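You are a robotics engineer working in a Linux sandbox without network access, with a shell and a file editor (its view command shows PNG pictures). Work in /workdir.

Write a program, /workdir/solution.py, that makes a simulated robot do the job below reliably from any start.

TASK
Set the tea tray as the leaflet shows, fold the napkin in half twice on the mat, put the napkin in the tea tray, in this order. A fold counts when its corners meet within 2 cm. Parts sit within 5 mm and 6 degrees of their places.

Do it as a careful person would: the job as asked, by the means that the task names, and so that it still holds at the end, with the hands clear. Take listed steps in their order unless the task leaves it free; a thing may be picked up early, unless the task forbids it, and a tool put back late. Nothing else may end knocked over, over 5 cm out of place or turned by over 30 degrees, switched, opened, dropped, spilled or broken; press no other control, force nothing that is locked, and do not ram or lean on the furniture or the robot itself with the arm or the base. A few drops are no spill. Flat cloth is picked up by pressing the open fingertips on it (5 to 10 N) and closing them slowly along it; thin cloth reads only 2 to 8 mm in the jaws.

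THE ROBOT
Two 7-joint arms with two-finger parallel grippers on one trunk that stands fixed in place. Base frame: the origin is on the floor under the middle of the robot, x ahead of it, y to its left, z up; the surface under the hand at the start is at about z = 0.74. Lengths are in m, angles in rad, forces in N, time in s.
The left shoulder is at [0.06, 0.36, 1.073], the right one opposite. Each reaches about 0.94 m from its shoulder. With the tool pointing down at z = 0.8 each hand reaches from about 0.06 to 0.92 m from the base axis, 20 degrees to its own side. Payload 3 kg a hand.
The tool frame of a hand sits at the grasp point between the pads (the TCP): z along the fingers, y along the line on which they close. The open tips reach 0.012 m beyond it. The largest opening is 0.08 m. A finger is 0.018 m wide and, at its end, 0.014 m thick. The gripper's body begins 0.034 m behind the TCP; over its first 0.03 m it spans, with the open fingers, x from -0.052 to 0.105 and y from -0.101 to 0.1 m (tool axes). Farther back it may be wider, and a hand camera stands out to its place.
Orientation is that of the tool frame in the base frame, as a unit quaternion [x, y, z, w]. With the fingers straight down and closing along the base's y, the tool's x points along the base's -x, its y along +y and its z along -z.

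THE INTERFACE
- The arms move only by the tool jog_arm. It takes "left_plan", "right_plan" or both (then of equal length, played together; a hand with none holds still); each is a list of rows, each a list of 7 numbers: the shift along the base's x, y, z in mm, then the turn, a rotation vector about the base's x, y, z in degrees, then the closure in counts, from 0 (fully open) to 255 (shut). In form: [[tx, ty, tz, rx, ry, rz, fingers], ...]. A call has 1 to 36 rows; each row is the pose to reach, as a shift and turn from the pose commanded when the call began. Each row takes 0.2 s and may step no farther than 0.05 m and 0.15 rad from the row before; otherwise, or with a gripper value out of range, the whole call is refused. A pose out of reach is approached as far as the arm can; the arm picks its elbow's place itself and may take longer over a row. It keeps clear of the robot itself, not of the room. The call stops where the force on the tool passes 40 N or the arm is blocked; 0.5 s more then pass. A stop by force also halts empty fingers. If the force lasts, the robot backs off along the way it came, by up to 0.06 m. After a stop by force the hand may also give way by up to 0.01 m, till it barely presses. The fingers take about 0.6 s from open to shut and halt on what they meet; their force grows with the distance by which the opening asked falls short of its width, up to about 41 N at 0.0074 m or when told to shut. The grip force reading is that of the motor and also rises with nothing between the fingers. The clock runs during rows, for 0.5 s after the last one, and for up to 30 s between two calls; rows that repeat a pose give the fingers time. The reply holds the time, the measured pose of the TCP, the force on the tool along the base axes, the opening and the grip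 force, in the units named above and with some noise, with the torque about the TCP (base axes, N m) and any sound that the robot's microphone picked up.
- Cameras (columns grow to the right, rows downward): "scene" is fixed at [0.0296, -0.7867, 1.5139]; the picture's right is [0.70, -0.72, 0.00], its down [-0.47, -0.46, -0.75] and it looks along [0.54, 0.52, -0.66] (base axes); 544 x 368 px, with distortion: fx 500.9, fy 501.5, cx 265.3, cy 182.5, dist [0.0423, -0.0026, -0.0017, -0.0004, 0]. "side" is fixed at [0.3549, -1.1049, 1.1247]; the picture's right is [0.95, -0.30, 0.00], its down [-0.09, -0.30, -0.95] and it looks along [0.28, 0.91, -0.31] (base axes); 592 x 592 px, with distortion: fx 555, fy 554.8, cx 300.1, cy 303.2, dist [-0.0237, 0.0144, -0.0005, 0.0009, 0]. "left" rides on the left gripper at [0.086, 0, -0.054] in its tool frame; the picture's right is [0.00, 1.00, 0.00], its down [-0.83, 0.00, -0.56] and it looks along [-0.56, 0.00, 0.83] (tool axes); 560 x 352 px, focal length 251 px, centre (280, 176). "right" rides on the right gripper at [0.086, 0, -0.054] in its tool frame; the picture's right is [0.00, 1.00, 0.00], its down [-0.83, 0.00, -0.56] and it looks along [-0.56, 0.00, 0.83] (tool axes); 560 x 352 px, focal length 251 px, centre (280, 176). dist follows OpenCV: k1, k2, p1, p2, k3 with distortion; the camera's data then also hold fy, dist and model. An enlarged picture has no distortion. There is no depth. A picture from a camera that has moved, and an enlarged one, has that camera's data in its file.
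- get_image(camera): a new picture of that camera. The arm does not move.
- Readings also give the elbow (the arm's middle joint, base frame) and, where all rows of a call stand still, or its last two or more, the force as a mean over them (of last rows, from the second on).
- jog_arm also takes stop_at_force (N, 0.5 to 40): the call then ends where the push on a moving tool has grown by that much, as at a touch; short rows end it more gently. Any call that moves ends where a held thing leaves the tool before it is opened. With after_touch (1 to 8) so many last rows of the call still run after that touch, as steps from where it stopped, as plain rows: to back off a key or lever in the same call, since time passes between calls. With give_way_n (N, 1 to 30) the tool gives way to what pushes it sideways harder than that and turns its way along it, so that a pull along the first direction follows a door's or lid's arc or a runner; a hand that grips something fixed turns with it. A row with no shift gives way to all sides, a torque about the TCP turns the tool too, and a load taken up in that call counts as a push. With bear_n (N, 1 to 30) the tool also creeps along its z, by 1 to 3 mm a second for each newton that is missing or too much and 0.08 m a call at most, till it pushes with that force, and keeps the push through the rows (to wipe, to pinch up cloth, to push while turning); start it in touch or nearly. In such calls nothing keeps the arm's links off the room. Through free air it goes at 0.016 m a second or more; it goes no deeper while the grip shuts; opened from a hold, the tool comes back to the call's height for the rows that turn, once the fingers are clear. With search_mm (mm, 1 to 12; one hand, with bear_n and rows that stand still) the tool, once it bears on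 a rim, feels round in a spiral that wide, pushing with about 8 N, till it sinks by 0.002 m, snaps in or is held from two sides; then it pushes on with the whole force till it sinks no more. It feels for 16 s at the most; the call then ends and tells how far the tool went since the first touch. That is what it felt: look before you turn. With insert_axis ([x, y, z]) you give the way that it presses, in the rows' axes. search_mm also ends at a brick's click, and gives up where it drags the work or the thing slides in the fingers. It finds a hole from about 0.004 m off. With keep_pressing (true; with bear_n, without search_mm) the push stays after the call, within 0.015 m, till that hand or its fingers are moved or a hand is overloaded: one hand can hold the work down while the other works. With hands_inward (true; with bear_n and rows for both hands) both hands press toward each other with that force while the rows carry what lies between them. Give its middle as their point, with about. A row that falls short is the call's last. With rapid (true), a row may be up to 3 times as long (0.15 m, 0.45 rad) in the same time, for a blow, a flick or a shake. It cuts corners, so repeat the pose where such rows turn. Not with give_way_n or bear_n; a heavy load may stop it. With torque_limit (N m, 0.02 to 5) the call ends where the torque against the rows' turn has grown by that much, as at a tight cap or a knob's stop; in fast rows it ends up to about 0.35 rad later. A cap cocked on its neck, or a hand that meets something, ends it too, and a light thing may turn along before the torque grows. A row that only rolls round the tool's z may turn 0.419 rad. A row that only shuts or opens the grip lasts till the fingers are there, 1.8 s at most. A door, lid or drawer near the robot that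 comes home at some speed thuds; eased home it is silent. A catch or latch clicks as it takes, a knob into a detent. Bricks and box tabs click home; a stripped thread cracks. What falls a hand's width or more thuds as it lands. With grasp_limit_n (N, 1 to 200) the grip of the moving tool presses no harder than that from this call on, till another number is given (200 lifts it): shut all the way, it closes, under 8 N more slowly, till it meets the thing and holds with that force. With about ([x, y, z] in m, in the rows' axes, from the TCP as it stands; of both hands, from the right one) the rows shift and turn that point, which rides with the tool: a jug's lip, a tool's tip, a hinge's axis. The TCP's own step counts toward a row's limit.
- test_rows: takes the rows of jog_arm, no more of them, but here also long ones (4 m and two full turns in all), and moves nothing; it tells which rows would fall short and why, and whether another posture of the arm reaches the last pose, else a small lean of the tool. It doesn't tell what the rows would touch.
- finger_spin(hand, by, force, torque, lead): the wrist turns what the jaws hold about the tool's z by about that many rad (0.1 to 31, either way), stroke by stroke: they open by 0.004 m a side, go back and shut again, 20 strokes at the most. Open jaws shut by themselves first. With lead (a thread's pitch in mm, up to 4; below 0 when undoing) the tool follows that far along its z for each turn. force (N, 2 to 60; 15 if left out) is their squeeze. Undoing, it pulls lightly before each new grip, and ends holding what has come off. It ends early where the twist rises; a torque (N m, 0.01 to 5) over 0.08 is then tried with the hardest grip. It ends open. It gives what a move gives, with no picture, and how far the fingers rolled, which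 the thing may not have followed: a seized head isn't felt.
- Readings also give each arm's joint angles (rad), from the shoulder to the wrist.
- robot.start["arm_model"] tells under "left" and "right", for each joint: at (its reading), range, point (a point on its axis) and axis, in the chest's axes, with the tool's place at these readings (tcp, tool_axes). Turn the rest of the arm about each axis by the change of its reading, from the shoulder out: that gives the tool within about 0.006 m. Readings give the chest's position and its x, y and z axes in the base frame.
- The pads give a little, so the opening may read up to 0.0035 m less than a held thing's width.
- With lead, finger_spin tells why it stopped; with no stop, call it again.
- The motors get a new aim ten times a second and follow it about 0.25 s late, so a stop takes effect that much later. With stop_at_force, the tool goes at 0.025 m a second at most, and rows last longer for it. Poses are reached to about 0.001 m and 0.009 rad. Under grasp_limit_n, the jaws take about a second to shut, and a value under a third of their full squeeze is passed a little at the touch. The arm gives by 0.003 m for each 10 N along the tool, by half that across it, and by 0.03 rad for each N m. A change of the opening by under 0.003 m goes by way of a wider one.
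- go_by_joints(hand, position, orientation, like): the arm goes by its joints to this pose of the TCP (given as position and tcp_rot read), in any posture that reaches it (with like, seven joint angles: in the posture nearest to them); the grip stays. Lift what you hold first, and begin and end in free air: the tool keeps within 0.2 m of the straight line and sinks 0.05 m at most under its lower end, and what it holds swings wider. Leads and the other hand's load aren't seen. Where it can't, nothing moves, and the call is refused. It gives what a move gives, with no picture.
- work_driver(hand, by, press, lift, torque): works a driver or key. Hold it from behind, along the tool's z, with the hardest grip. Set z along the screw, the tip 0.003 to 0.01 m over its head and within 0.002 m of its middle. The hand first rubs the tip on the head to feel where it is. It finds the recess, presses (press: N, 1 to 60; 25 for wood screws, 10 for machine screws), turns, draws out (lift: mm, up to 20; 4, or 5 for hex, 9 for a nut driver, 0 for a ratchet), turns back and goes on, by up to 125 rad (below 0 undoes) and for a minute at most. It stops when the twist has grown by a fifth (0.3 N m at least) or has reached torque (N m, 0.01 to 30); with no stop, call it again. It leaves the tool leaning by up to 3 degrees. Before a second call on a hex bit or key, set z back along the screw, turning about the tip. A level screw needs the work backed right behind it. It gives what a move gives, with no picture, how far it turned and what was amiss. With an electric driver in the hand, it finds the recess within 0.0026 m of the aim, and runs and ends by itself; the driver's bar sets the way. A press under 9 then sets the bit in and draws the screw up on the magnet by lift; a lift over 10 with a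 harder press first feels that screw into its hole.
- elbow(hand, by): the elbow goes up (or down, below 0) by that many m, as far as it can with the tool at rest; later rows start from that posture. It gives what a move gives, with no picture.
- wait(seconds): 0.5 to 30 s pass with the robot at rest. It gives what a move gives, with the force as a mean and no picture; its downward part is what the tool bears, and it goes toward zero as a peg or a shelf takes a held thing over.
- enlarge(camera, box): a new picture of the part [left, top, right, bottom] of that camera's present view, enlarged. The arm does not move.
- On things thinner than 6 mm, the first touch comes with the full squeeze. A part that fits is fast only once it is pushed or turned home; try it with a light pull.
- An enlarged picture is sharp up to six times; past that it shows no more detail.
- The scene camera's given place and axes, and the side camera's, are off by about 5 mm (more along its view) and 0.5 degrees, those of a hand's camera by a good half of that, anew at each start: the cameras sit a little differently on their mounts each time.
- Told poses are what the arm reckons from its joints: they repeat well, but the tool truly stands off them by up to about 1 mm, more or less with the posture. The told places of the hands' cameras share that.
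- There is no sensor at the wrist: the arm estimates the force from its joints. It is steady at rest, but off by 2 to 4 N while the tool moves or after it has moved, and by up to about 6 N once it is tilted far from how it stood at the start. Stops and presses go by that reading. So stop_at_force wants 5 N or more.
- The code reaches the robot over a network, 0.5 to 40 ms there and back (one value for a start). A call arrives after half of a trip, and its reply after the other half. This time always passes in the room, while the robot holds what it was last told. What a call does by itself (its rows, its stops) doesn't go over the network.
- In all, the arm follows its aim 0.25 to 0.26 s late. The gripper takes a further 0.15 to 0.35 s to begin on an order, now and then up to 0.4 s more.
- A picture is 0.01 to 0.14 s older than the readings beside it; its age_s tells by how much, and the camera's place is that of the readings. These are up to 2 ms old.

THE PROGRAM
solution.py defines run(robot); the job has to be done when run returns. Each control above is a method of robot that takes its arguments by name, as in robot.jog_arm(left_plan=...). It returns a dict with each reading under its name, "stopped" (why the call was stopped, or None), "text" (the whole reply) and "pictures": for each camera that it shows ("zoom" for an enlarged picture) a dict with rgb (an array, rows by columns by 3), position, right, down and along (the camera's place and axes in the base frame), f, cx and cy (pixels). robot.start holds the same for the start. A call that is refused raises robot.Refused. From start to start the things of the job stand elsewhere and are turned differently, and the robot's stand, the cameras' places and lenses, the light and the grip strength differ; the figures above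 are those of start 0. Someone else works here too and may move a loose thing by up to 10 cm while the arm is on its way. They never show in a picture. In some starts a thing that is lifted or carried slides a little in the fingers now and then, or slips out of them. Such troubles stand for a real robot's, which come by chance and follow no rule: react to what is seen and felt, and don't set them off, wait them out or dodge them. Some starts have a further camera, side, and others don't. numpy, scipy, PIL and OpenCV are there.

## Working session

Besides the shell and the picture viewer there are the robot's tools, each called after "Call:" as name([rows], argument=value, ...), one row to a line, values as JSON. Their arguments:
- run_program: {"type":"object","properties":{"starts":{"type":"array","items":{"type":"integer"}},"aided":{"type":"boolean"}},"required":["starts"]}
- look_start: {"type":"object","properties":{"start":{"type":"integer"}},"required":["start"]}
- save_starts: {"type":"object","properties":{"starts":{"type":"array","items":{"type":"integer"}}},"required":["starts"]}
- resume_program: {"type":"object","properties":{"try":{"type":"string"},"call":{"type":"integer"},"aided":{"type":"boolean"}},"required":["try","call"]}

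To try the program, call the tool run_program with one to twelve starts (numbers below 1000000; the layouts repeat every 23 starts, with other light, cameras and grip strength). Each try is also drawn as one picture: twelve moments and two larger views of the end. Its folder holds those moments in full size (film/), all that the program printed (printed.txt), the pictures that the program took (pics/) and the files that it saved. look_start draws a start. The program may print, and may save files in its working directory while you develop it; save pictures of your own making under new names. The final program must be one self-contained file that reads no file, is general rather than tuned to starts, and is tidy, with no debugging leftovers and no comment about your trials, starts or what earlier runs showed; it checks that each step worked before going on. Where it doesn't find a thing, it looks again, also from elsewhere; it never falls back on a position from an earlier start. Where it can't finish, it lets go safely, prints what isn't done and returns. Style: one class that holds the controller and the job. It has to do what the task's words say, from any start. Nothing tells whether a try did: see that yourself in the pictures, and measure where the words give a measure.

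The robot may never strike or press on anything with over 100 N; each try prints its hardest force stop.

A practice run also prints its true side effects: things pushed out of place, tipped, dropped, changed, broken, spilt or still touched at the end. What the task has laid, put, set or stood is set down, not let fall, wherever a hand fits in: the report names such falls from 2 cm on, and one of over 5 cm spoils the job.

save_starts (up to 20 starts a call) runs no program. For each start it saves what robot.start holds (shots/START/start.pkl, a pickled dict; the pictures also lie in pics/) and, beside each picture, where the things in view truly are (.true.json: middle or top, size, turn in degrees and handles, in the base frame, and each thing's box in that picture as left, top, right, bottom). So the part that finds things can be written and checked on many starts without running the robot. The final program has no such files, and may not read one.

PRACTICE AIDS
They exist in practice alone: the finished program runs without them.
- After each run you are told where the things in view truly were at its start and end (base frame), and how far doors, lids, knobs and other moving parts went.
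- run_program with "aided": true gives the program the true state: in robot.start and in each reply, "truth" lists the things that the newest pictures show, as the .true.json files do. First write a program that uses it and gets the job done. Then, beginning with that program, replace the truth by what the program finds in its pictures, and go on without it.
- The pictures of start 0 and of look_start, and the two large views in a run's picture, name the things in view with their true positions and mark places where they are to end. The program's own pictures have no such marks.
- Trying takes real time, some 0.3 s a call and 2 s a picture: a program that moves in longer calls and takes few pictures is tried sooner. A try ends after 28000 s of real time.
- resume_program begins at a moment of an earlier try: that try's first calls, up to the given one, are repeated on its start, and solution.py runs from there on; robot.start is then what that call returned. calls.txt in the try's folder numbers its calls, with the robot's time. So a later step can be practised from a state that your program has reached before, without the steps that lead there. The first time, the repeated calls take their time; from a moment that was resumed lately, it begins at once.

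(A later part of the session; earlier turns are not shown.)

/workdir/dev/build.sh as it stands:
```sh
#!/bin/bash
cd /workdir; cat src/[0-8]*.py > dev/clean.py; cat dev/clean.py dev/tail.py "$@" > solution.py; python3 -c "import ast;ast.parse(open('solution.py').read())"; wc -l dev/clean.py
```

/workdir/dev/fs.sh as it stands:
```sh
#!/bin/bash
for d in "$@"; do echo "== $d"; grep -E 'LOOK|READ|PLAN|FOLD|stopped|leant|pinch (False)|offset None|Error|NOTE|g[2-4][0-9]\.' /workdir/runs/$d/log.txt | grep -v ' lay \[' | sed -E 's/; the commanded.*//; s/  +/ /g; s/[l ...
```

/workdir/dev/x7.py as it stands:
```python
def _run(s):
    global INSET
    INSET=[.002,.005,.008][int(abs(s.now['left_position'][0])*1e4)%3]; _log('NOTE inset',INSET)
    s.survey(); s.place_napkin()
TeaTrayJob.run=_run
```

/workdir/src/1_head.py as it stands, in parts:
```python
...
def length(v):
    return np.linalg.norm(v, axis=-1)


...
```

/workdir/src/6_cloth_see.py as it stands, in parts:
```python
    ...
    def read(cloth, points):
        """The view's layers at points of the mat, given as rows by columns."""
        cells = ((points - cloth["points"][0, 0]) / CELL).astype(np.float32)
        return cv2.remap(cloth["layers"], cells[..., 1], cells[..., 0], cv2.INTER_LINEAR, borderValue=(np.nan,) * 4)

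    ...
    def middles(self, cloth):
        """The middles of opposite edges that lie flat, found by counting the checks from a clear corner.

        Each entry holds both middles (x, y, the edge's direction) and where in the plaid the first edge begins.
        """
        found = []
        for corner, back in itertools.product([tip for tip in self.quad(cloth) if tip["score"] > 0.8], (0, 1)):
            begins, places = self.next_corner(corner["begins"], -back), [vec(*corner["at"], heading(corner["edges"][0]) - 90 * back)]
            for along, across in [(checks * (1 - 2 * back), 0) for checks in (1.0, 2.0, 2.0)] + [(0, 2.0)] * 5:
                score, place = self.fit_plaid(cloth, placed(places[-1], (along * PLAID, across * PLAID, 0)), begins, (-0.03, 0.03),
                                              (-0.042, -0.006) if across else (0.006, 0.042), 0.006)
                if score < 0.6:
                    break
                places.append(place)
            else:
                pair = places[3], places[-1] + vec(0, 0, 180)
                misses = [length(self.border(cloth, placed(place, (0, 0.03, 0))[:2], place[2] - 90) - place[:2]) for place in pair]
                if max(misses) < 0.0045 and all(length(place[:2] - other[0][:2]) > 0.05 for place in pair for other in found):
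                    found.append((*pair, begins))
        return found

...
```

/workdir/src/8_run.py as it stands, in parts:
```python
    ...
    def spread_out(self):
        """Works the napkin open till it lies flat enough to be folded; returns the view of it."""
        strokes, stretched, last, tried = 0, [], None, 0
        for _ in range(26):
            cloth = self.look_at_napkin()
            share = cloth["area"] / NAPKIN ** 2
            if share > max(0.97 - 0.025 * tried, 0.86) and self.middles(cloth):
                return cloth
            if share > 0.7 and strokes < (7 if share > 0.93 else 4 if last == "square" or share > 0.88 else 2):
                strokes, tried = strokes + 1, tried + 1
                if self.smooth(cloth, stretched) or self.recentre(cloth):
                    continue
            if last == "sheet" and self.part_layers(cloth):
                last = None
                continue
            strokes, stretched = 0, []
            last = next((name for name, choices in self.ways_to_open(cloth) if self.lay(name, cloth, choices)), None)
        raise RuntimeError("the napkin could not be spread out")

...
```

```bash
cd /workdir; python3 - <<'E'
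p='src/6_cloth_see.py'; s=open(p).read()
s=s.replace("""                if max(misses) < 0.0045 and all(length(place[:2] - other[0][:2]) > 0.05 for place in pair for other in found):
                    found.append((*pair, begins))""","""                central = length((pair[0] + pair[1])[:2] / 2 - cloth["inside"].mean(0)) < 0.028
                if central and max(misses) < 0.0045 and all(length(place[:2] - other[0][:2]) > 0.05 for place in pair for other in found):
                    found.append((*pair, begins))""")
open(p,'w').write(s)
p='src/8_run.py'; s=open(p).read()
s=s.replace("max(0.97 - 0.025 * tried, 0.86)","max(0.97 - 0.03 * tried, 0.83)")
open(p,'w').write(s)
E
dev/build.sh dev/c1.py dev/x7.py
```

```text
1631 dev/clean.py
```

Call:
run_program(starts=[0,1,3,5,9,10,13,16,17,19,20,21], aided=true)

```text
start 0: the program ran to its end; ended at 373 s after 152 calls; force stops 1, the hardest at 40 N; side effects: none; picture: runs/058_start0/film.png
truly, at the start (base frame, m): tea tray middle [0.597, -0.429, 0.751], turned 28.0 degrees; tea caddy middle [0.768, 0.355, 0.776], turned -107.0 degrees; sugar tin middle [0.587, 0.372, 0.767], turned 173.0 degrees; milk powder tin middle [0.488, 0.379, 0.765], turned 177.0 degrees; enamel cup middle [0.672, 0.409, 0.771], turned 69.0 degrees; napkin middle [0.58, 0.03, 0.762], its own corners [[0.534, 0.124, 0.744], [0.552, 0.016, 0.744], [0.627, 0.014, 0.773], [0.614, 0.112, 0.747]], 24% lying open; mat top [0.57, 0.045, 0.743], turned -90.0 degrees; tea tray top [0.564, -0.446, 0.746], turned 28.0 degrees; tea tray leaflet middle [0.925, -0.056, 0.873], turned -87.0 degrees
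truly, at the end (base frame, m): tea tray middle [0.597, -0.429, 0.751], turned 28.0 degrees; tea caddy middle [0.768, 0.355, 0.776], turned -107.0 degrees; sugar tin middle [0.587, 0.372, 0.767], turned 173.0 degrees; milk powder tin middle [0.488, 0.379, 0.765], turned 177.0 degrees; enamel cup middle [0.672, 0.409, 0.771], turned 69.0 degrees; napkin middle [0.573, 0.073, 0.747], its own corners [[0.491, -0.065, 0.756], [0.738, 0.075, 0.747], [0.754, 0.087, 0.748], [0.451, -0.048, 0.744]], 47% lying open; mat top [0.57, 0.045, 0.743], turned -90.0 degrees; tea tray top [0.564, -0.446, 0.746], turned 28.0 degrees; tea tray leaflet middle [0.925, -0.056, 0.873], turned -87.0 degrees

start 1: the program ran to its end; ended at 202 s after 85 calls; force stops 1, the hardest at 42 N; side effects: none; picture: runs/058_start1/film.png
truly, at the start (base frame, m): tea tray middle [0.684, 0.454, 0.751], turned -78.0 degrees; tea caddy middle [0.867, -0.374, 0.776], turned -127.0 degrees; sugar tin middle [0.777, -0.448, 0.767], turned 17.0 degrees; milk powder tin middle [0.691, -0.345, 0.765], turned 46.0 degrees; enamel cup middle [0.564, -0.432, 0.771], turned 130.0 degrees; napkin middle [0.728, -0.033, 0.761], its own corners [[0.774, -0.114, 0.745], [0.736, -0.011, 0.744], [0.603, 0.085, 0.745], [0.727, -0.104, 0.744]], 29% lying open; mat top [0.73, -0.045, 0.743], turned 90.0 degrees; tea tray top [0.676, 0.492, 0.746], turned -78.0 degrees; tea tray leaflet middle [0.378, 0.017, 0.873], turned 91.0 degrees
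truly, at the end (base frame, m): tea tray middle [0.684, 0.454, 0.751], turned -78.0 degrees; tea caddy middle [0.867, -0.374, 0.776], turned -127.0 degrees; sugar tin middle [0.777, -0.448, 0.767], turned 17.0 degrees; milk powder tin middle [0.691, -0.345, 0.765], turned 46.0 degrees; enamel cup middle [0.564, -0.432, 0.771], turned 130.0 degrees; napkin middle [0.678, -0.07, 0.746], its own corners [[0.842, 0.068, 0.744], [0.834, -0.234, 0.753], [0.503, -0.232, 0.741], [0.535, 0.095, 0.752]], 88% lying open; mat top [0.73, -0.045, 0.743], turned 90.0 degrees; tea tray top [0.676, 0.492, 0.746], turned -78.0 degrees; tea tray leaflet middle [0.378, 0.017, 0.873], turned 91.0 degrees

start 3: the program ran to its end; ended at 477 s after 197 calls; force stops 3, the hardest at 40 N; side effects: none; picture: runs/058_start3/film.png
truly, at the start (base frame, m): tea tray middle [0.44, -0.398, 0.751], turned 165.0 degrees; tea caddy middle [0.376, 0.415, 0.776], turned 141.0 degrees; sugar tin middle [0.282, 0.432, 0.767], turned -170.0 degrees; milk powder tin middle [0.479, 0.425, 0.765], turned -119.0 degrees; enamel cup middle [0.625, 0.362, 0.771], turned 33.0 degrees; napkin middle [0.421, 0.071, 0.76], its own corners [[0.376, 0.168, 0.772], [0.395, 0.063, 0.744], [0.468, 0.043, 0.774], [0.491, 0.142, 0.744]], 24% lying open; tea tray top [0.477, -0.408, 0.746], turned 165.0 degrees; tea tray leaflet middle [0.74, 0.064, 0.873], turned -95.0 degrees
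truly, at the end (base frame, m): tea tray middle [0.44, -0.398, 0.751], turned 165.0 degrees; tea caddy middle [0.376, 0.415, 0.776], turned 141.0 degrees; sugar tin middle [0.282, 0.432, 0.767], turned -170.0 degrees; milk powder tin middle [0.468, 0.427, 0.765], turned -115.0 degrees; enamel cup middle [0.625, 0.362, 0.771], turned 33.0 degrees; napkin middle [0.448, 0.09, 0.748], its own corners [[0.326, -0.026, 0.75], [0.604, 0.053, 0.75], [0.607, 0.046, 0.745], [0.338, -0.023, 0.744]], 44% lying open; mat top [0.42, 0.095, 0.743], turned -90.0 degrees; tea tray top [0.477, -0.408, 0.746], turned 165.0 degrees; tea tray leaflet middle [0.74, 0.064, 0.873], turned -95.0 degrees

start 5: the program ran to its end; ended at 321 s after 136 calls; force stops 0; side effects: none; picture: runs/058_start5/film.png
truly, at the start (base frame, m): tea tray middle [0.637, 0.391, 0.751], turned 179.0 degrees; tea caddy middle [0.519, -0.362, 0.776], turned -153.0 degrees; sugar tin middle [0.727, -0.33, 0.767], turned 19.0 degrees; milk powder tin middle [0.916, -0.387, 0.765], turned 103.0 degrees; enamel cup middle [0.696, -0.436, 0.771], turned 84.0 degrees; napkin middle [0.742, -0.022, 0.762], its own corners [[0.837, -0.035, 0.748], [0.761, 0.011, 0.743], [0.693, 0.004, 0.777], [0.753, -0.072, 0.744]], 25% lying open; tea tray top [0.675, 0.391, 0.746], turned 179.0 degrees; tea tray leaflet middle [0.393, -0.007, 0.873], turned 98.0 degrees
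truly, at the end (base frame, m): tea tray middle [0.637, 0.391, 0.751], turned 179.0 degrees; tea caddy middle [0.519, -0.362, 0.776], turned -153.0 degrees; sugar tin middle [0.727, -0.33, 0.767], turned 19.0 degrees; milk powder tin middle [0.916, -0.387, 0.765], turned 103.0 degrees; enamel cup middle [0.696, -0.436, 0.771], turned 84.0 degrees; napkin middle [0.639, 0.063, 0.745], its own corners [[0.689, 0.236, 0.747], [0.49, -0.004, 0.741], [0.483, -0.02, 0.761], [0.674, 0.235, 0.742]], 51% lying open; mat top [0.73, -0.045, 0.743], turned 90.0 degrees; tea tray top [0.675, 0.391, 0.746], turned 179.0 degrees; tea tray leaflet middle [0.393, -0.007, 0.873], turned 98.0 degrees

start 9: the program ran to its end; ended at 197 s after 82 calls; force stops 0; side effects: none; picture: runs/058_start9/film.png
truly, at the start (base frame, m): tea tray middle [0.512, -0.371, 0.751], turned -162.0 degrees; tea caddy middle [0.826, 0.295, 0.776], turned -46.0 degrees; sugar tin middle [0.432, 0.463, 0.767], turned 3.0 degrees; milk powder tin middle [0.66, 0.414, 0.765], turned -51.0 degrees; enamel cup middle [0.539, 0.498, 0.771], turned 101.0 degrees; napkin middle [0.502, 0.113, 0.76], its own corners [[0.448, 0.207, 0.744], [0.479, 0.094, 0.744], [0.543, -0.033, 0.744], [0.547, 0.193, 0.744]], 31% lying open; mat top [0.52, 0.095, 0.743], turned -90.0 degrees; tea tray top [0.548, -0.36, 0.746], turned -162.0 degrees; tea tray leaflet middle [0.849, -0.033, 0.873], turned -99.0 degrees
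truly, at the end (base frame, m): tea tray middle [0.512, -0.371, 0.751], turned -162.0 degrees; tea caddy middle [0.826, 0.295, 0.776], turned -46.0 degrees; sugar tin middle [0.432, 0.463, 0.767], turned 3.0 degrees; milk powder tin middle [0.66, 0.414, 0.765], turned -51.0 degrees; enamel cup middle [0.539, 0.498, 0.771], turned 101.0 degrees; napkin middle [0.642, 0.024, 0.756], its own corners [[0.643, 0.014, 0.744], [0.654, -0.024, 0.766], [0.744, -0.004, 0.741], [0.617, 0.122, 0.744]], 25% lying open; mat top [0.52, 0.095, 0.743], turned -90.0 degrees; tea tray top [0.548, -0.36, 0.746], turned -162.0 degrees

start 10: the program ran to its end; ended at 354 s after 158 calls; force stops 2, the hardest at 45 N; side effects: none; picture: runs/058_start10/film.png
truly, at the start (base frame, m): tea tray middle [0.68, -0.398, 0.751], turned -83.0 degrees; tea caddy middle [0.859, 0.368, 0.776], turned 49.0 degrees; sugar tin middle [0.7, 0.322, 0.767], turned 26.0 degrees; milk powder tin middle [0.553, 0.413, 0.765], turned 97.0 degrees; enamel cup middle [0.709, 0.435, 0.771], turned 96.0 degrees; napkin middle [0.694, 0.019, 0.763], its own corners [[0.615, 0.078, 0.753], [0.672, -0.026, 0.744], [0.82, -0.076, 0.745], [0.682, 0.105, 0.745]], 29% lying open; mat top [0.67, 0.045, 0.743], turned -90.0 degrees; tea tray top [0.676, -0.36, 0.746], turned -83.0 degrees; tea tray leaflet middle [0.998, -0.202, 0.873], turned -94.0 degrees
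truly, at the end (base frame, m): tea tray middle [0.68, -0.398, 0.751], turned -83.0 degrees; tea caddy middle [0.859, 0.368, 0.776], turned 49.0 degrees; sugar tin middle [0.7, 0.322, 0.767], turned 26.0 degrees; milk powder tin middle [0.553, 0.413, 0.765], turned 97.0 degrees; enamel cup middle [0.709, 0.435, 0.771], turned 96.0 degrees; napkin middle [0.663, 0.026, 0.747], its own corners [[0.83, -0.014, 0.745], [0.807, 0.051, 0.758], [0.607, 0.174, 0.744], [0.555, 0.159, 0.746]], 48% lying open; mat top [0.67, 0.045, 0.743], turned -90.0 degrees; tea tray top [0.676, -0.36, 0.746], turned -83.0 degrees; tea tray leaflet middle [0.998, -0.202, 0.873], turned -94.0 degrees

start 13: the program ran to its end; ended at 188 s after 79 calls; force stops 1, the hardest at 40 N; side effects: none; picture: runs/058_start13/film.png
truly, at the start (base frame, m): tea tray middle [0.761, 0.34, 0.751], turned -158.0 degrees; tea caddy middle [0.482, -0.402, 0.776], turned 44.0 degrees; sugar tin middle [0.798, -0.507, 0.767], turned 0.0 degrees; milk powder tin middle [0.89, -0.506, 0.765], turned 136.0 degrees; enamel cup middle [0.669, -0.447, 0.771], turned 129.0 degrees; napkin middle [0.8, -0.156, 0.761], its own corners [[0.921, -0.18, 0.749], [0.84, -0.112, 0.743], [0.739, -0.152, 0.797], [0.819, -0.285, 0.744]], 29% lying open; mat top [0.78, -0.145, 0.743], turned 90.0 degrees; tea tray top [0.796, 0.354, 0.746], turned -158.0 degrees; tea tray leaflet middle [0.439, 0.02, 0.873], turned 88.0 degrees
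truly, at the end (base frame, m): tea tray middle [0.761, 0.34, 0.751], turned -158.0 degrees; tea caddy middle [0.482, -0.402, 0.776], turned 44.0 degrees; sugar tin middle [0.798, -0.507, 0.767], turned 0.0 degrees; milk powder tin middle [0.89, -0.506, 0.765], turned 136.0 degrees; enamel cup middle [0.669, -0.447, 0.771], turned 129.0 degrees; napkin middle [0.732, -0.047, 0.744], its own corners [[0.566, 0.118, 0.741], [0.568, -0.201, 0.741], [0.9, -0.218, 0.744], [0.893, 0.118, 0.741]], 95% lying open; mat top [0.78, -0.145, 0.743], turned 90.0 degrees; tea tray top [0.796, 0.354, 0.746], turned -158.0 degrees; tea tray leaflet middle [0.439, 0.02, 0.873], turned 88.0 degrees

start 16: the program ran to its end; ended at 75 s after 40 calls; force stops 0; side effects: none; picture: runs/058_start16/film.png
truly, at the start (base frame, m): tea tray middle [0.69, 0.423, 0.751], turned -111.0 degrees; tea caddy middle [0.543, -0.36, 0.776], turned -133.0 degrees; sugar tin middle [0.873, -0.379, 0.767], turned -111.0 degrees; milk powder tin middle [0.638, -0.333, 0.765], turned -53.0 degrees; enamel cup middle [0.726, -0.443, 0.771], turned 105.0 degrees; napkin middle [0.754, -0.08, 0.76], its own corners [[0.759, -0.162, 0.748], [0.778, -0.063, 0.743], [0.75, 0.057, 0.744], [0.673, -0.167, 0.744]], 31% lying open; mat top [0.73, -0.045, 0.743], turned 90.0 degrees; tea tray top [0.704, 0.458, 0.746], turned -111.0 degrees; tea tray leaflet middle [0.384, 0.138, 0.873], turned 88.0 degrees
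truly, at the end (base frame, m): tea tray middle [0.69, 0.423, 0.751], turned -111.0 degrees; tea caddy middle [0.543, -0.36, 0.776], turned -133.0 degrees; sugar tin middle [0.873, -0.379, 0.767], turned -111.0 degrees; milk powder tin middle [0.638, -0.333, 0.765], turned -53.0 degrees; enamel cup middle [0.726, -0.443, 0.771], turned 105.0 degrees; napkin middle [0.681, -0.051, 0.744], its own corners [[0.844, -0.215, 0.744], [0.825, 0.097, 0.744], [0.53, 0.111, 0.746], [0.511, -0.219, 0.743]], 93% lying open; mat top [0.73, -0.045, 0.743], turned 90.0 degrees; tea tray top [0.704, 0.458, 0.746], turned -111.0 degrees; tea tray leaflet middle [0.384, 0.138, 0.873], turned 88.0 degrees

start 17: the program ran to its end; ended at 270 s after 105 calls; force stops 0; side effects: none; picture: runs/058_start17/film.png
truly, at the start (base frame, m): tea tray middle [0.704, 0.314, 0.751], turned -9.0 degrees; tea caddy middle [0.462, -0.37, 0.776], turned 135.0 degrees; sugar tin middle [0.743, -0.543, 0.767], turned -50.0 degrees; milk powder tin middle [0.592, -0.551, 0.765], turned -152.0 degrees; enamel cup middle [0.798, -0.448, 0.771], turned -68.0 degrees; napkin middle [0.73, -0.151, 0.761], its own corners [[0.795, -0.237, 0.749], [0.752, -0.134, 0.744], [0.699, -0.1, 0.801], [0.698, -0.251, 0.744]], 28% lying open; mat top [0.73, -0.145, 0.743], turned 90.0 degrees; tea tray top [0.666, 0.32, 0.746], turned -9.0 degrees; tea tray leaflet middle [0.395, -0.072, 0.873], turned 83.0 degrees
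truly, at the end (base frame, m): tea tray middle [0.704, 0.314, 0.751], turned -9.0 degrees; tea caddy middle [0.462, -0.37, 0.776], turned 135.0 degrees; sugar tin middle [0.743, -0.543, 0.767], turned -50.0 degrees; milk powder tin middle [0.592, -0.551, 0.765], turned -152.0 degrees; enamel cup middle [0.798, -0.448, 0.771], turned -68.0 degrees; napkin middle [0.701, -0.078, 0.746], its own corners [[0.761, -0.247, 0.749], [0.54, -0.005, 0.745], [0.54, -0.022, 0.744], [0.749, -0.238, 0.757]], 48% lying open; mat top [0.73, -0.145, 0.743], turned 90.0 degrees; tea tray top [0.666, 0.32, 0.746], turned -9.0 degrees; tea tray leaflet middle [0.395, -0.072, 0.873], turned 83.0 degrees

start 19: the program ran to its end; ended at 162 s after 73 calls; force stops 0; side effects: none; picture: runs/058_start19/film.png
truly, at the start (base frame, m): tea tray middle [0.695, 0.275, 0.751], turned -62.0 degrees; tea caddy middle [0.602, -0.6, 0.776], turned -168.0 degrees; sugar tin middle [0.632, -0.511, 0.767], turned -45.0 degrees; milk powder tin middle [0.77, -0.599, 0.765], turned -48.0 degrees; enamel cup middle [0.862, -0.587, 0.771], turned -15.0 degrees; napkin middle [0.73, -0.207, 0.76], its own corners [[0.764, -0.284, 0.745], [0.755, -0.18, 0.744], [0.682, -0.069, 0.744], [0.686, -0.287, 0.744]], 30% lying open; mat top [0.73, -0.195, 0.743], turned 90.0 degrees; tea tray top [0.678, 0.309, 0.746], turned -62.0 degrees; tea tray leaflet middle [0.373, -0.061, 0.873], turned 89.0 degrees
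truly, at the end (base frame, m): tea tray middle [0.695, 0.275, 0.751], turned -62.0 degrees; tea caddy middle [0.602, -0.6, 0.776], turned -168.0 degrees; sugar tin middle [0.632, -0.511, 0.767], turned -45.0 degrees; milk powder tin middle [0.77, -0.599, 0.765], turned -48.0 degrees; enamel cup middle [0.862, -0.587, 0.771], turned -15.0 degrees; napkin middle [0.689, -0.148, 0.746], its own corners [[0.909, -0.239, 0.744], [0.765, 0.012, 0.75], [0.474, -0.043, 0.742], [0.596, -0.357, 0.744]], 90% lying open; mat top [0.73, -0.195, 0.743], turned 90.0 degrees; tea tray top [0.678, 0.309, 0.746], turned -62.0 degrees; tea tray leaflet middle [0.373, -0.061, 0.873], turned 89.0 degrees

start 20: the program ran to its end; ended at 395 s after 168 calls; force stops 0; side effects: tray napkin is still touched; picture: runs/058_start20/film.png
truly, at the start (base frame, m): tea tray middle [0.715, 0.281, 0.751], turned 28.0 degrees; tea caddy middle [0.829, -0.496, 0.776], turned 180.0 degrees; sugar tin middle [0.895, -0.574, 0.767], turned -169.0 degrees; milk powder tin middle [0.754, -0.525, 0.765], turned 163.0 degrees; enamel cup middle [0.79, -0.62, 0.771], turned -112.0 degrees; napkin middle [0.724, -0.12, 0.761], its own corners [[0.758, -0.211, 0.76], [0.76, -0.106, 0.744], [0.712, 0.041, 0.744], [0.663, -0.187, 0.744]], 30% lying open; mat top [0.73, -0.195, 0.743], turned 90.0 degrees; tea tray top [0.682, 0.264, 0.746], turned 28.0 degrees; tea tray leaflet middle [0.366, -0.138, 0.873], turned 89.0 degrees
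truly, at the end (base frame, m): tea tray middle [0.715, 0.281, 0.751], turned 28.0 degrees; tea caddy middle [0.829, -0.496, 0.776], turned 180.0 degrees; sugar tin middle [0.895, -0.574, 0.767], turned -169.0 degrees; milk powder tin middle [0.754, -0.525, 0.765], turned 163.0 degrees; enamel cup middle [0.79, -0.62, 0.771], turned -112.0 degrees; napkin middle [0.623, -0.251, 0.971], its own corners [[0.524, -0.221, 1.017], [0.691, -0.281, 0.794], [0.615, -0.279, 0.808], [0.562, -0.223, 1.036]], 15% lying open; mat top [0.73, -0.195, 0.743], turned 90.0 degrees; tea tray top [0.682, 0.264, 0.746], turned 28.0 degrees; tea tray leaflet middle [0.365, -0.138, 0.873], turned 90.0 degrees
RuntimeError('the napkin was not found')

start 21: the program ran to its end; ended at 184 s after 77 calls; force stops 0; side effects: none; picture: runs/058_start21/film.png
truly, at the start (base frame, m): tea tray middle [0.687, 0.353, 0.751], turned 158.0 degrees; tea caddy middle [0.527, -0.487, 0.776], turned -28.0 degrees; sugar tin middle [0.714, -0.503, 0.767], turned -19.0 degrees; milk powder tin middle [0.841, -0.55, 0.765], turned 166.0 degrees; enamel cup middle [0.719, -0.422, 0.771], turned -174.0 degrees; napkin middle [0.751, -0.171, 0.761], its own corners [[0.81, -0.255, 0.744], [0.8, -0.148, 0.744], [0.73, -0.128, 0.789], [0.709, -0.276, 0.744]], 28% lying open; mat top [0.73, -0.145, 0.743], turned 90.0 degrees; tea tray top [0.722, 0.339, 0.746], turned 158.0 degrees; tea tray leaflet middle [0.421, -0.066, 0.873], turned 88.0 degrees
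truly, at the end (base frame, m): tea tray middle [0.687, 0.353, 0.751], turned 158.0 degrees; tea caddy middle [0.527, -0.487, 0.776], turned -28.0 degrees; sugar tin middle [0.714, -0.503, 0.767], turned -19.0 degrees; milk powder tin middle [0.841, -0.55, 0.765], turned 166.0 degrees; enamel cup middle [0.719, -0.422, 0.771], turned -174.0 degrees; napkin middle [0.741, -0.066, 0.744], its own corners [[0.91, 0.085, 0.744], [0.587, 0.107, 0.753], [0.567, -0.208, 0.744], [0.893, -0.248, 0.744]], 96% lying open; mat top [0.73, -0.145, 0.743], turned 90.0 degrees; tea tray top [0.722, 0.339, 0.746], turned 158.0 degrees
```

```bash
cd /workdir; dev/fs.sh 058_start0 058_start1 058_start13 058_start16 058_start19 058_start21 058_start9
```

```text
== 058_start0
NOTE inset 0.002
 20.9 #15 LOOK p9 area 0.25 0.93 0.40 0.40 0.40 [168 136 167 137] [175 251] FOLD dists [75, 81, 99, 109, 114, 144] open 0.24
 PLAN rope cost -0.06 site [0.4695, -0.1287, 239.8696] l [0.615 0.078] -84>60 t0 L12
 . w0.0018 g41.1 
 59.5 #26 LOOK p11 area 0.44 0.82 0.40 0.40 0.40 [138 167 335 322] [425 202] FOLD dists [98, 110, 184, 277, 308, 417] open 0.42
 PLAN triangle cost 0.03 site [0.6712, 0.0169, 344.8696] l [0.653 0.161] -118>-105 t0 L0 r [ 0.471 -0.141] 83>75 t-12 L12
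 . w0.0018 g41.2 
 . w0.0022 g39.8 
 96.0 #39 LOOK p14 area 0.47 0.40 0.96 0.56 0.40 [404 335 287 36] [429 294] FOLD dists [114, 237, 282, 315, 333, 424] open 0.46
 PLAN sheet cost 0.24 site [0.4598, 0.0146, 179.8696] r [ 0.621 -0.144] 58>45 t0 L12 l [0.49 0.062] -10>-45 t0 L12
 . w0.0022 g37.4 
 . w0.0022 g41.4 
 136.4 #53 LOOK p17 area 0.76 0.94 0.90 0.40 0.64 [266 299 285 285] [401 401] FOLD dists [263, 264, 281, 297, 378, 402] open 0.73
 . w0.0 g29.2 touch
 . w0.0 g32.1 touch
 . w0.0 g29.1 w0.0 g32.1 
 151.3 #61 LOOK p18 area 0.83 0.93 0.94 0.62 0.40 [276 334 307 299] [463 392] FOLD dists [266, 268, 292, 331, 367, 445] open 0.8
 . w0.0 g32.0 touch
 . w0.0 g31.4 touch
 . w0.0 g31.5 w0.0 g32.0 
 165.5 #69 LOOK p19 area 0.84 0.97 0.66 0.93 0.40 [284 305 318 317] [431 435] FOLD dists [280, 283, 302, 319, 407, 429] open 0.8
 PLAN square cost 0.37 site [0.4523, 0.0146, 179.8696] r [ 0.461 -0.121] 95>90 t-12 L12 l [0.453 0.148] -91>-90 t-12 L12
 . w0.0018 g41.1 w0.0086 g14.2 
 . w0.004 g0.2 w0.0032 g0.1 stopped in row 2 (right hand): the force on the tool passed its limit at 40 N (the readings are from after the stop)
 204.8 #83 LOOK p22 area 0.95 0.97 0.40 0.40 0.87 [326 298 315 327] [433 461] FOLD dists [294, 314, 315, 319, 431, 446] open 0.91
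 PLAN first cost 0.36 site [0.5326, 0.1394, 119.8696] r [ 0.594 -0.129] 91>30 t0 L0 l [0.574 0.148] -87>-150 t0 L12
 . w0.0 g32.2 w0.0018 g41.1 
 . w0.0022 g36.4 
 256.1 #100 LOOK p25 area 0.50 0.83 0.72 0.64 0.74 [186 332 154 330] [364 379] FOLD dists [25, 37, 323, 324, 327, 330] open 0.49
 READ [[-24, -3], [-13, -3], [9, 1]] w [-67, 34] [0.92 0.76] true [[[-23, -5], [2, -4]], [[44, 5], [7, 1]]]
 . w0.0 g32.4 touch
 . w0.0 g31.7 
 268.1 #107 LOOK p26 area 0.50 0.87 0.84 0.91 0.74 [186 337 160 321] [366 377] FOLD dists [37, 48, 315, 316, 327, 333] open 0.5
 READ [[3, -2], [-2, -2], [8, -1]] w [6, 33] [0.92 0.74] true [[[8, -6], [55, 6]], [[44, 4], [7, 2]]]
 . w0.0 g31.5 touch
 . w0.0 g31.7 
 278.6 #114 LOOK p27 area 0.51 0.81 0.89 0.88 0.83 [170 335 162 321] [366 369] FOLD dists [36, 49, 316, 319, 330, 333] open 0.49
 READ [[4, -2], [-10, -2], [-27, -1]] w [7, -34] [0.89 0.86] true [[[7, -7], [54, 5]], [[10, -3], [-26, -1]]]
 289.4 #121 LOOK p28 area 0.50 0.40 0.88 0.81 0.72 [157 338 161 329] [367 371] FOLD dists [12, 42, 318, 322, 333, 335] open 0.49
 READ [[3, -2], [0, -3], [-8, -1]] w [6, -19] [0.83 0.99] true [[[12, -8], [52, 3]], [[4, 0], [-8, 4]]]
 . w0.0 g31.8 touch
 . w0.0 g32.3 
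 299.5 #128 LOOK p29 area 0.50 0.59 0.87 0.85 0.61 [148 338 159 324] [364 367] FOLD dists [12, 43, 318, 319, 333, 333] open 0.49
 READ [[4, -2], [0, -2], [-9, -1]] w [1, -21] [0.87 0.99] true [[[9, -10], [51, 2]], [[4, -1], [-8, 1]]]
 . w0.0 g31.6 touch
 . w0.0 g32.0 
 PLAN second cost 0.06 site [0.6424, 0.0636, 14.8696] l [0.522 0.135] -58>-75 t-4 L12 r [0.608 0.006] 122>105 t21 L21
 . w0.0 g29.4 w0.0018 g41.0 
 . w0.0072 g30.9 w0.0018 g31.9 
 . w0.0018 g32.4 
 -> pinch False
== 058_start1
NOTE inset 0.008
 20.9 #15 LOOK p9 area 0.30 0.40 0.83 0.75 0.60 [ 89 233 208 211] [223 293] FOLD dists [48, 93, 110, 164, 226, 262] open 0.29
 PLAN sheet cost 1.30 site [0.5592, -0.0458, 179.938] r [ 0.638 -0.087] 66>45 t0 L32 l [0.625 0.059] -56>-45 t11 L44
 . w0.0022 g35.5 w0.0016 g26.1 
 . w0.0022 g35.9 w0.0 g12.8 stopped in row 19 (left hand): the force on the tool passed its limit at 42 N (the readings are from after the stop)
 56.9 #30 LOOK p12 area 0.26 0.58 0.40 0.40 0.80 [128 275 87 246] [311 249] FOLD dists [96, 114, 118, 182, 212, 292] open 0.27
 PLAN rope cost 0.95 site [0.6173, -0.179, 254.938] l [0.81 0.009] -54>-105 t22 L22
 . w0.0022 g32.4 
 90.0 #42 LOOK p14 area 0.46 0.99 0.56 0.40 0.40 [194 141 335 249] [395 232] FOLD dists [115, 121, 148, 204, 228, 336] open 0.45
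 PLAN triangle cost 0.03 site [0.7942, -0.0161, -0.062] l [0.676 0.146] -111>-90 t0 L0 r [ 0.619 -0.173] 67>90 t0 L0
 . w0.0019 g27.1 
 . w0.0022 g31.1 
 128.7 #55 LOOK p17 area 0.60 0.96 0.68 0.40 0.40 [327 233 124 353] [306 400] FOLD dists [113, 137, 249, 293, 320, 332] open 0.57
 PLAN sheet cost 1.05 site [0.5592, -0.0458, 179.938] r [ 0.599 -0.01 ] -6>45 t0 L32 l [0.795 0.178] -111>-45 t0 L44
 . w0.0019 g35.9 
 . w0.0019 g36.8 
 171.0 #69 LOOK p20 area 0.78 0.79 0.40 0.40 0.86 [274 331 272 325] [429 425] FOLD dists [264, 279, 293, 328, 407, 417] open 0.75
 . w0.0 g28.7 touch
 . w0.0 g29.1 touch
 . w0.0 g28.8 w0.0 g28.5 
 185.6 #77 LOOK p21 area 0.88 0.86 0.40 0.84 0.97 [294 322 314 332] [432 461] FOLD dists [289, 308, 316, 330, 418, 460] open 0.85
 . w0.0 g29.0 touch
 . w0.0 g26.6 touch
 . w0.0 g28.8 w0.0 g25.9 
 202.1 #85 LOOK p22 area 0.91 0.88 0.40 0.84 0.97 [301 322 323 332] [456 448] FOLD dists [302, 308, 329, 331, 445, 453] open 0.88
 NOPLAN first 2
== 058_start13
NOTE inset 0.005
 20.8 #15 LOOK p9 area 0.29 0.40 0.40 0.40 0.96 [196 198 120 169] [253 225] FOLD dists [106, 109, 146, 155, 174, 184] open 0.29
 PLAN rope cost -0.20 site [0.6871, 0.0485, 105.0708] r [ 0.803 -0.254] 121>-75 t0 L12
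 . w0.0019 g29.7 
 51.7 #26 LOOK p11 area 0.48 0.79 0.40 0.40 0.93 [170 359 337 159] [231 444] FOLD dists [26, 152, 153, 290, 298, 442] open 0.46
 PLAN triangle cost 0.70 site [0.784, -0.0846, 0.0708] l [0.678 0.055] -79>-90 t0 L0 r [ 0.78 -0.298] 104>90 t0 L0
 . w0.0 g21.2 
 . w0.0021 g41.8 
 . w0.0019 g35.1 
 100.2 #43 LOOK p14 area 0.48 0.65 0.40 0.40 0.40 [437 284 64 275] [329 323] FOLD dists [50, 273, 291, 308, 324, 442] open 0.46
 PLAN sheet cost 2.56 site [0.589, -0.0248, 180.0708] r [ 0.781 -0.275] 90>45 t0 L44 l [ 0.616 -0.077] -3>-45 t-12 L44
 . w0.0023 g41.8 
 . w0.0021 g41.6 
 . w0.0084 g0.0 w0.0086 g1.1 stopped in row 2 (right hand): the force on the tool passed its limit at 40 N (the readings are from after the stop)
 134.4 #57 LOOK p17 area 0.78 0.82 0.59 0.40 0.93 [333 279 263 302] [426 402] FOLD dists [257, 279, 307, 333, 401, 426] open 0.78
 . w0.0 g30.5 touch
 . w0.0 g27.9 touch
 . w0.0 g28.6 w0.0 g30.8 
 150.6 #65 LOOK p18 area 0.86 0.93 0.40 0.63 0.77 [323 314 309 308] [417 468] FOLD dists [298, 305, 319, 324, 420, 460] open 0.84
 . w0.0 g32.6 touch
 . w0.0 g31.1 touch
 . w0.0 g32.3 w0.0 g30.8 
 170.0 #74 LOOK p19 area 1.01 0.96 0.96 0.79 0.96 [335 335 326 332] [475 465] FOLD dists [321, 330, 336, 337, 465, 471] open 0.98
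 NOPLAN first 4
 . w0.0 g32.4 touch
 . w0.0 g32.8 
== 058_start16
NOTE inset 0.008
 19.4 #15 LOOK p9 area 0.30 0.90 0.40 0.95 0.40 [204 140 164 184] [243 244] FOLD dists [86, 101, 123, 148, 219, 237] open 0.31
 PLAN sheet cost 0.23 site [0.5589, -0.0451, 179.8322] r [ 0.673 -0.132] 90>45 t0 L32 l [0.73 0.033] -126>-45 t0 L44
 . w0.0022 g38.8 w0.0018 g39.5 
 51.2 #28 LOOK p12 area 0.82 0.40 0.72 0.81 0.97 [267 293 322 310] [384 454] FOLD dists [259, 280, 311, 322, 364, 456] open 0.81
 . w0.0 g30.4 touch
 . w0.0 g27.6 touch
 . w0.0 g27.0 w0.0 g30.2 
 68.3 #38 LOOK p14 area 0.96 0.72 0.81 0.93 0.98 [309 324 329 329] [461 452] FOLD dists [295, 313, 331, 333, 445, 453] open 0.93
 PLAN first cost 2.14 site [0.722, -0.0525, 44.8322] l [0.676 0.08 ] -82>-45 t0 L0 r [ 0.666 -0.192] 90>135 t0 L12
== 058_start19
NOTE inset 0.002
 21.2 #15 LOOK p9 area 0.29 0.95 0.40 0.40 0.40 [238 103 146 201] [214 259] FOLD dists [78, 104, 127, 133, 218, 230] open 0.3
 PLAN rope cost -0.18 site [0.7301, 0.0059, 89.8257] r [ 0.67 -0.105] 73>90 t0 L0
 . w0.0021 g35.7 
 53.2 #27 LOOK p11 area 0.48 0.40 0.40 0.40 0.40 [221 262 256 280] [197 467] FOLD dists [89, 148, 237, 247, 328, 465] open 0.48
 PLAN triangle cost 0.14 site [0.7911, -0.1371, 14.8257] l [0.736 0.012] -91>-75 t0 L0 r [ 0.774 -0.383] 90>105 t0 L12
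 . w0.0021 g27.0 w0.0021 g36.0 
 82.9 #39 LOOK p14 area 0.49 0.40 0.40 0.86 0.56 [ 26 421 317 337] [333 442] FOLD dists [28, 304, 314, 320, 332, 449] open 0.49
 PLAN sheet cost 1.15 site [0.5839, -0.1973, 194.8257] r [ 0.606 -0.184] 12>60 t0 L44 l [0.745 0.036] -95>-30 t0 L44
 . w0.0017 g36.2 
 . w0.0021 g35.8 
 125.3 #54 LOOK p17 area 0.77 0.40 0.40 0.72 0.97 [291 235 293 316] [375 423] FOLD dists [239, 291, 309, 317, 364, 446] open 0.74
 . w0.0 g26.4 touch
 . w0.0 g28.3 touch
 . w0.0 g27.8 w0.0 g27.0 
 140.8 #62 LOOK p18 area 0.84 0.98 0.40 0.95 0.92 [333 293 249 331] [419 430] FOLD dists [250, 289, 333, 336, 421, 428] open 0.82
 . w0.0 g27.9 touch
 . w0.0 g28.2 touch
 . w0.0 g28.0 w0.0 g28.0 
 162.4 #73 LOOK p20 area 0.92 0.55 0.89 0.96 0.97 [292 300 334 332] [413 473] FOLD dists [289, 296, 335, 337, 406, 477] open 0.9
 NOPLAN first 4
== 058_start21
NOTE inset 0.008
 20.8 #15 LOOK p9 area 0.29 0.40 0.67 0.40 0.74 [176 196 142 146] [258 204] FOLD dists [73, 103, 107, 149, 150, 157] open 0.28
 PLAN rope cost 0.77 site [0.8307, -0.3177, 300.0956] r [ 0.71 -0.242] 92>120 t0 L0
 . w0.0014 g32.9 
 48.7 #26 LOOK p11 area 0.42 0.40 0.95 0.40 0.40 [251 182 146 323] [196 404] FOLD dists [66, 133, 156, 211, 240, 364] open 0.41
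 PLAN triangle cost 0.34 site [0.7753, -0.0846, 0.0956] l [ 0.638 -0.012] -62>-90 t0 L0 r [ 0.822 -0.287] 136>90 t0 L0
 . w0.0018 g37.9 
 90.3 #39 LOOK p14 area 0.49 0.40 0.96 0.69 0.40 [408 327 296 41] [438 298] FOLD dists [34, 257, 290, 315, 321, 421] open 0.47
 PLAN sheet cost 1.01 site [0.5802, -0.0249, 180.0956] r [ 0.608 -0.104] 3>45 t0 L44 l [0.78 0.1 ] -118>-45 t0 L44
 . w0.0022 g38.6 
 . w0.0018 g38.1 
 135.2 #55 LOOK p17 area 0.87 0.98 0.40 0.92 0.40 [302 317 298 318] [448 424] FOLD dists [290, 292, 298, 312, 396, 445] open 0.85
 . w0.0 g28.7 touch
 . w0.0 g27.5 touch
 . w0.0 g29.5 w0.0 g28.5 
 152.1 #63 LOOK p18 area 0.92 0.97 0.40 0.94 0.40 [314 316 313 324] [451 445] FOLD dists [304, 309, 313, 314, 428, 448] open 0.89
 . w0.0 g29.8 touch
 . w0.0 g29.1 
 165.7 #72 LOOK p20 area 0.98 0.95 0.67 0.86 0.74 [325 324 330 322] [450 470] FOLD dists [314, 320, 323, 329, 450, 459] open 0.94
 NOPLAN first 4
 . w0.0 g27.5 touch
 . w0.0 g28.1 
== 058_start9
NOTE inset 0.002
 19.3 #15 LOOK p9 area 0.31 0.40 0.40 0.97 0.40 [128 220 242 127] [223 265] FOLD dists [100, 117, 120, 142, 226, 258] open 0.31
 PLAN rope cost -0.19 site [0.5604, 0.2957, 90.0967] l [0.554 0.004] 74>-90 t-12 L12
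 . w0.0024 g21.7 
 57.0 #26 LOOK p11 area 0.38 0.40 0.40 0.40 0.98 [189 308 318 176] [146 472] FOLD dists [16, 173, 174, 311, 318, 471] open 0.39
 PLAN triangle cost 0.03 site [0.6458, 0.0658, 0.0967] l [0.569 0.294] -85>-90 t0 L0 r [ 0.573 -0.105] 91>90 t0 L0
 . w0.0021 g22.2 
 . w0.0022 g22.0 
 96.1 #40 LOOK p14 area 0.46 0.40 0.93 0.40 0.55 [444 320 147 191] [355 336] FOLD dists [19, 314, 320, 326, 333, 441] open 0.47
 PLAN sheet cost 0.65 site [0.4479, 0.2505, 150.0967] r [0.461 0.077] -9>15 t0 L0 l [0.66 0.254] -106>-75 t0 L12
 . w0.0022 g21.9 
 135.3 #54 LOOK p17 area 0.94 0.94 0.40 0.69 0.96 [334 318 312 311] [441 460] FOLD dists [308, 308, 315, 332, 429, 463] open 0.91
 151.7 #63 LOOK p18 area 1.01 0.95 0.40 0.94 0.98 [337 331 317 334] [470 463] FOLD dists [322, 333, 335, 336, 466, 471] open 0.98
 PLAN first cost 0.28 site [0.5014, 0.078, 105.0967] r [0.496 0.042] 56>15 t0 L0 l [0.651 0.286] -120>-165 t0 L12
 . w0.0022 g22.0 w0.0098 g22.4 
 . w0.0019 g22.0 w0.0 g0.0 stopped in row 3 (right hand): the held thing left the tool
 197.3 #82 LOOK p22 area 0.25 0.40 0.92 0.40 0.56 [159 190 112 143] [202 221] FOLD dists [40, 92, 103, 111, 151, 179] open 0.25
 READ none
```

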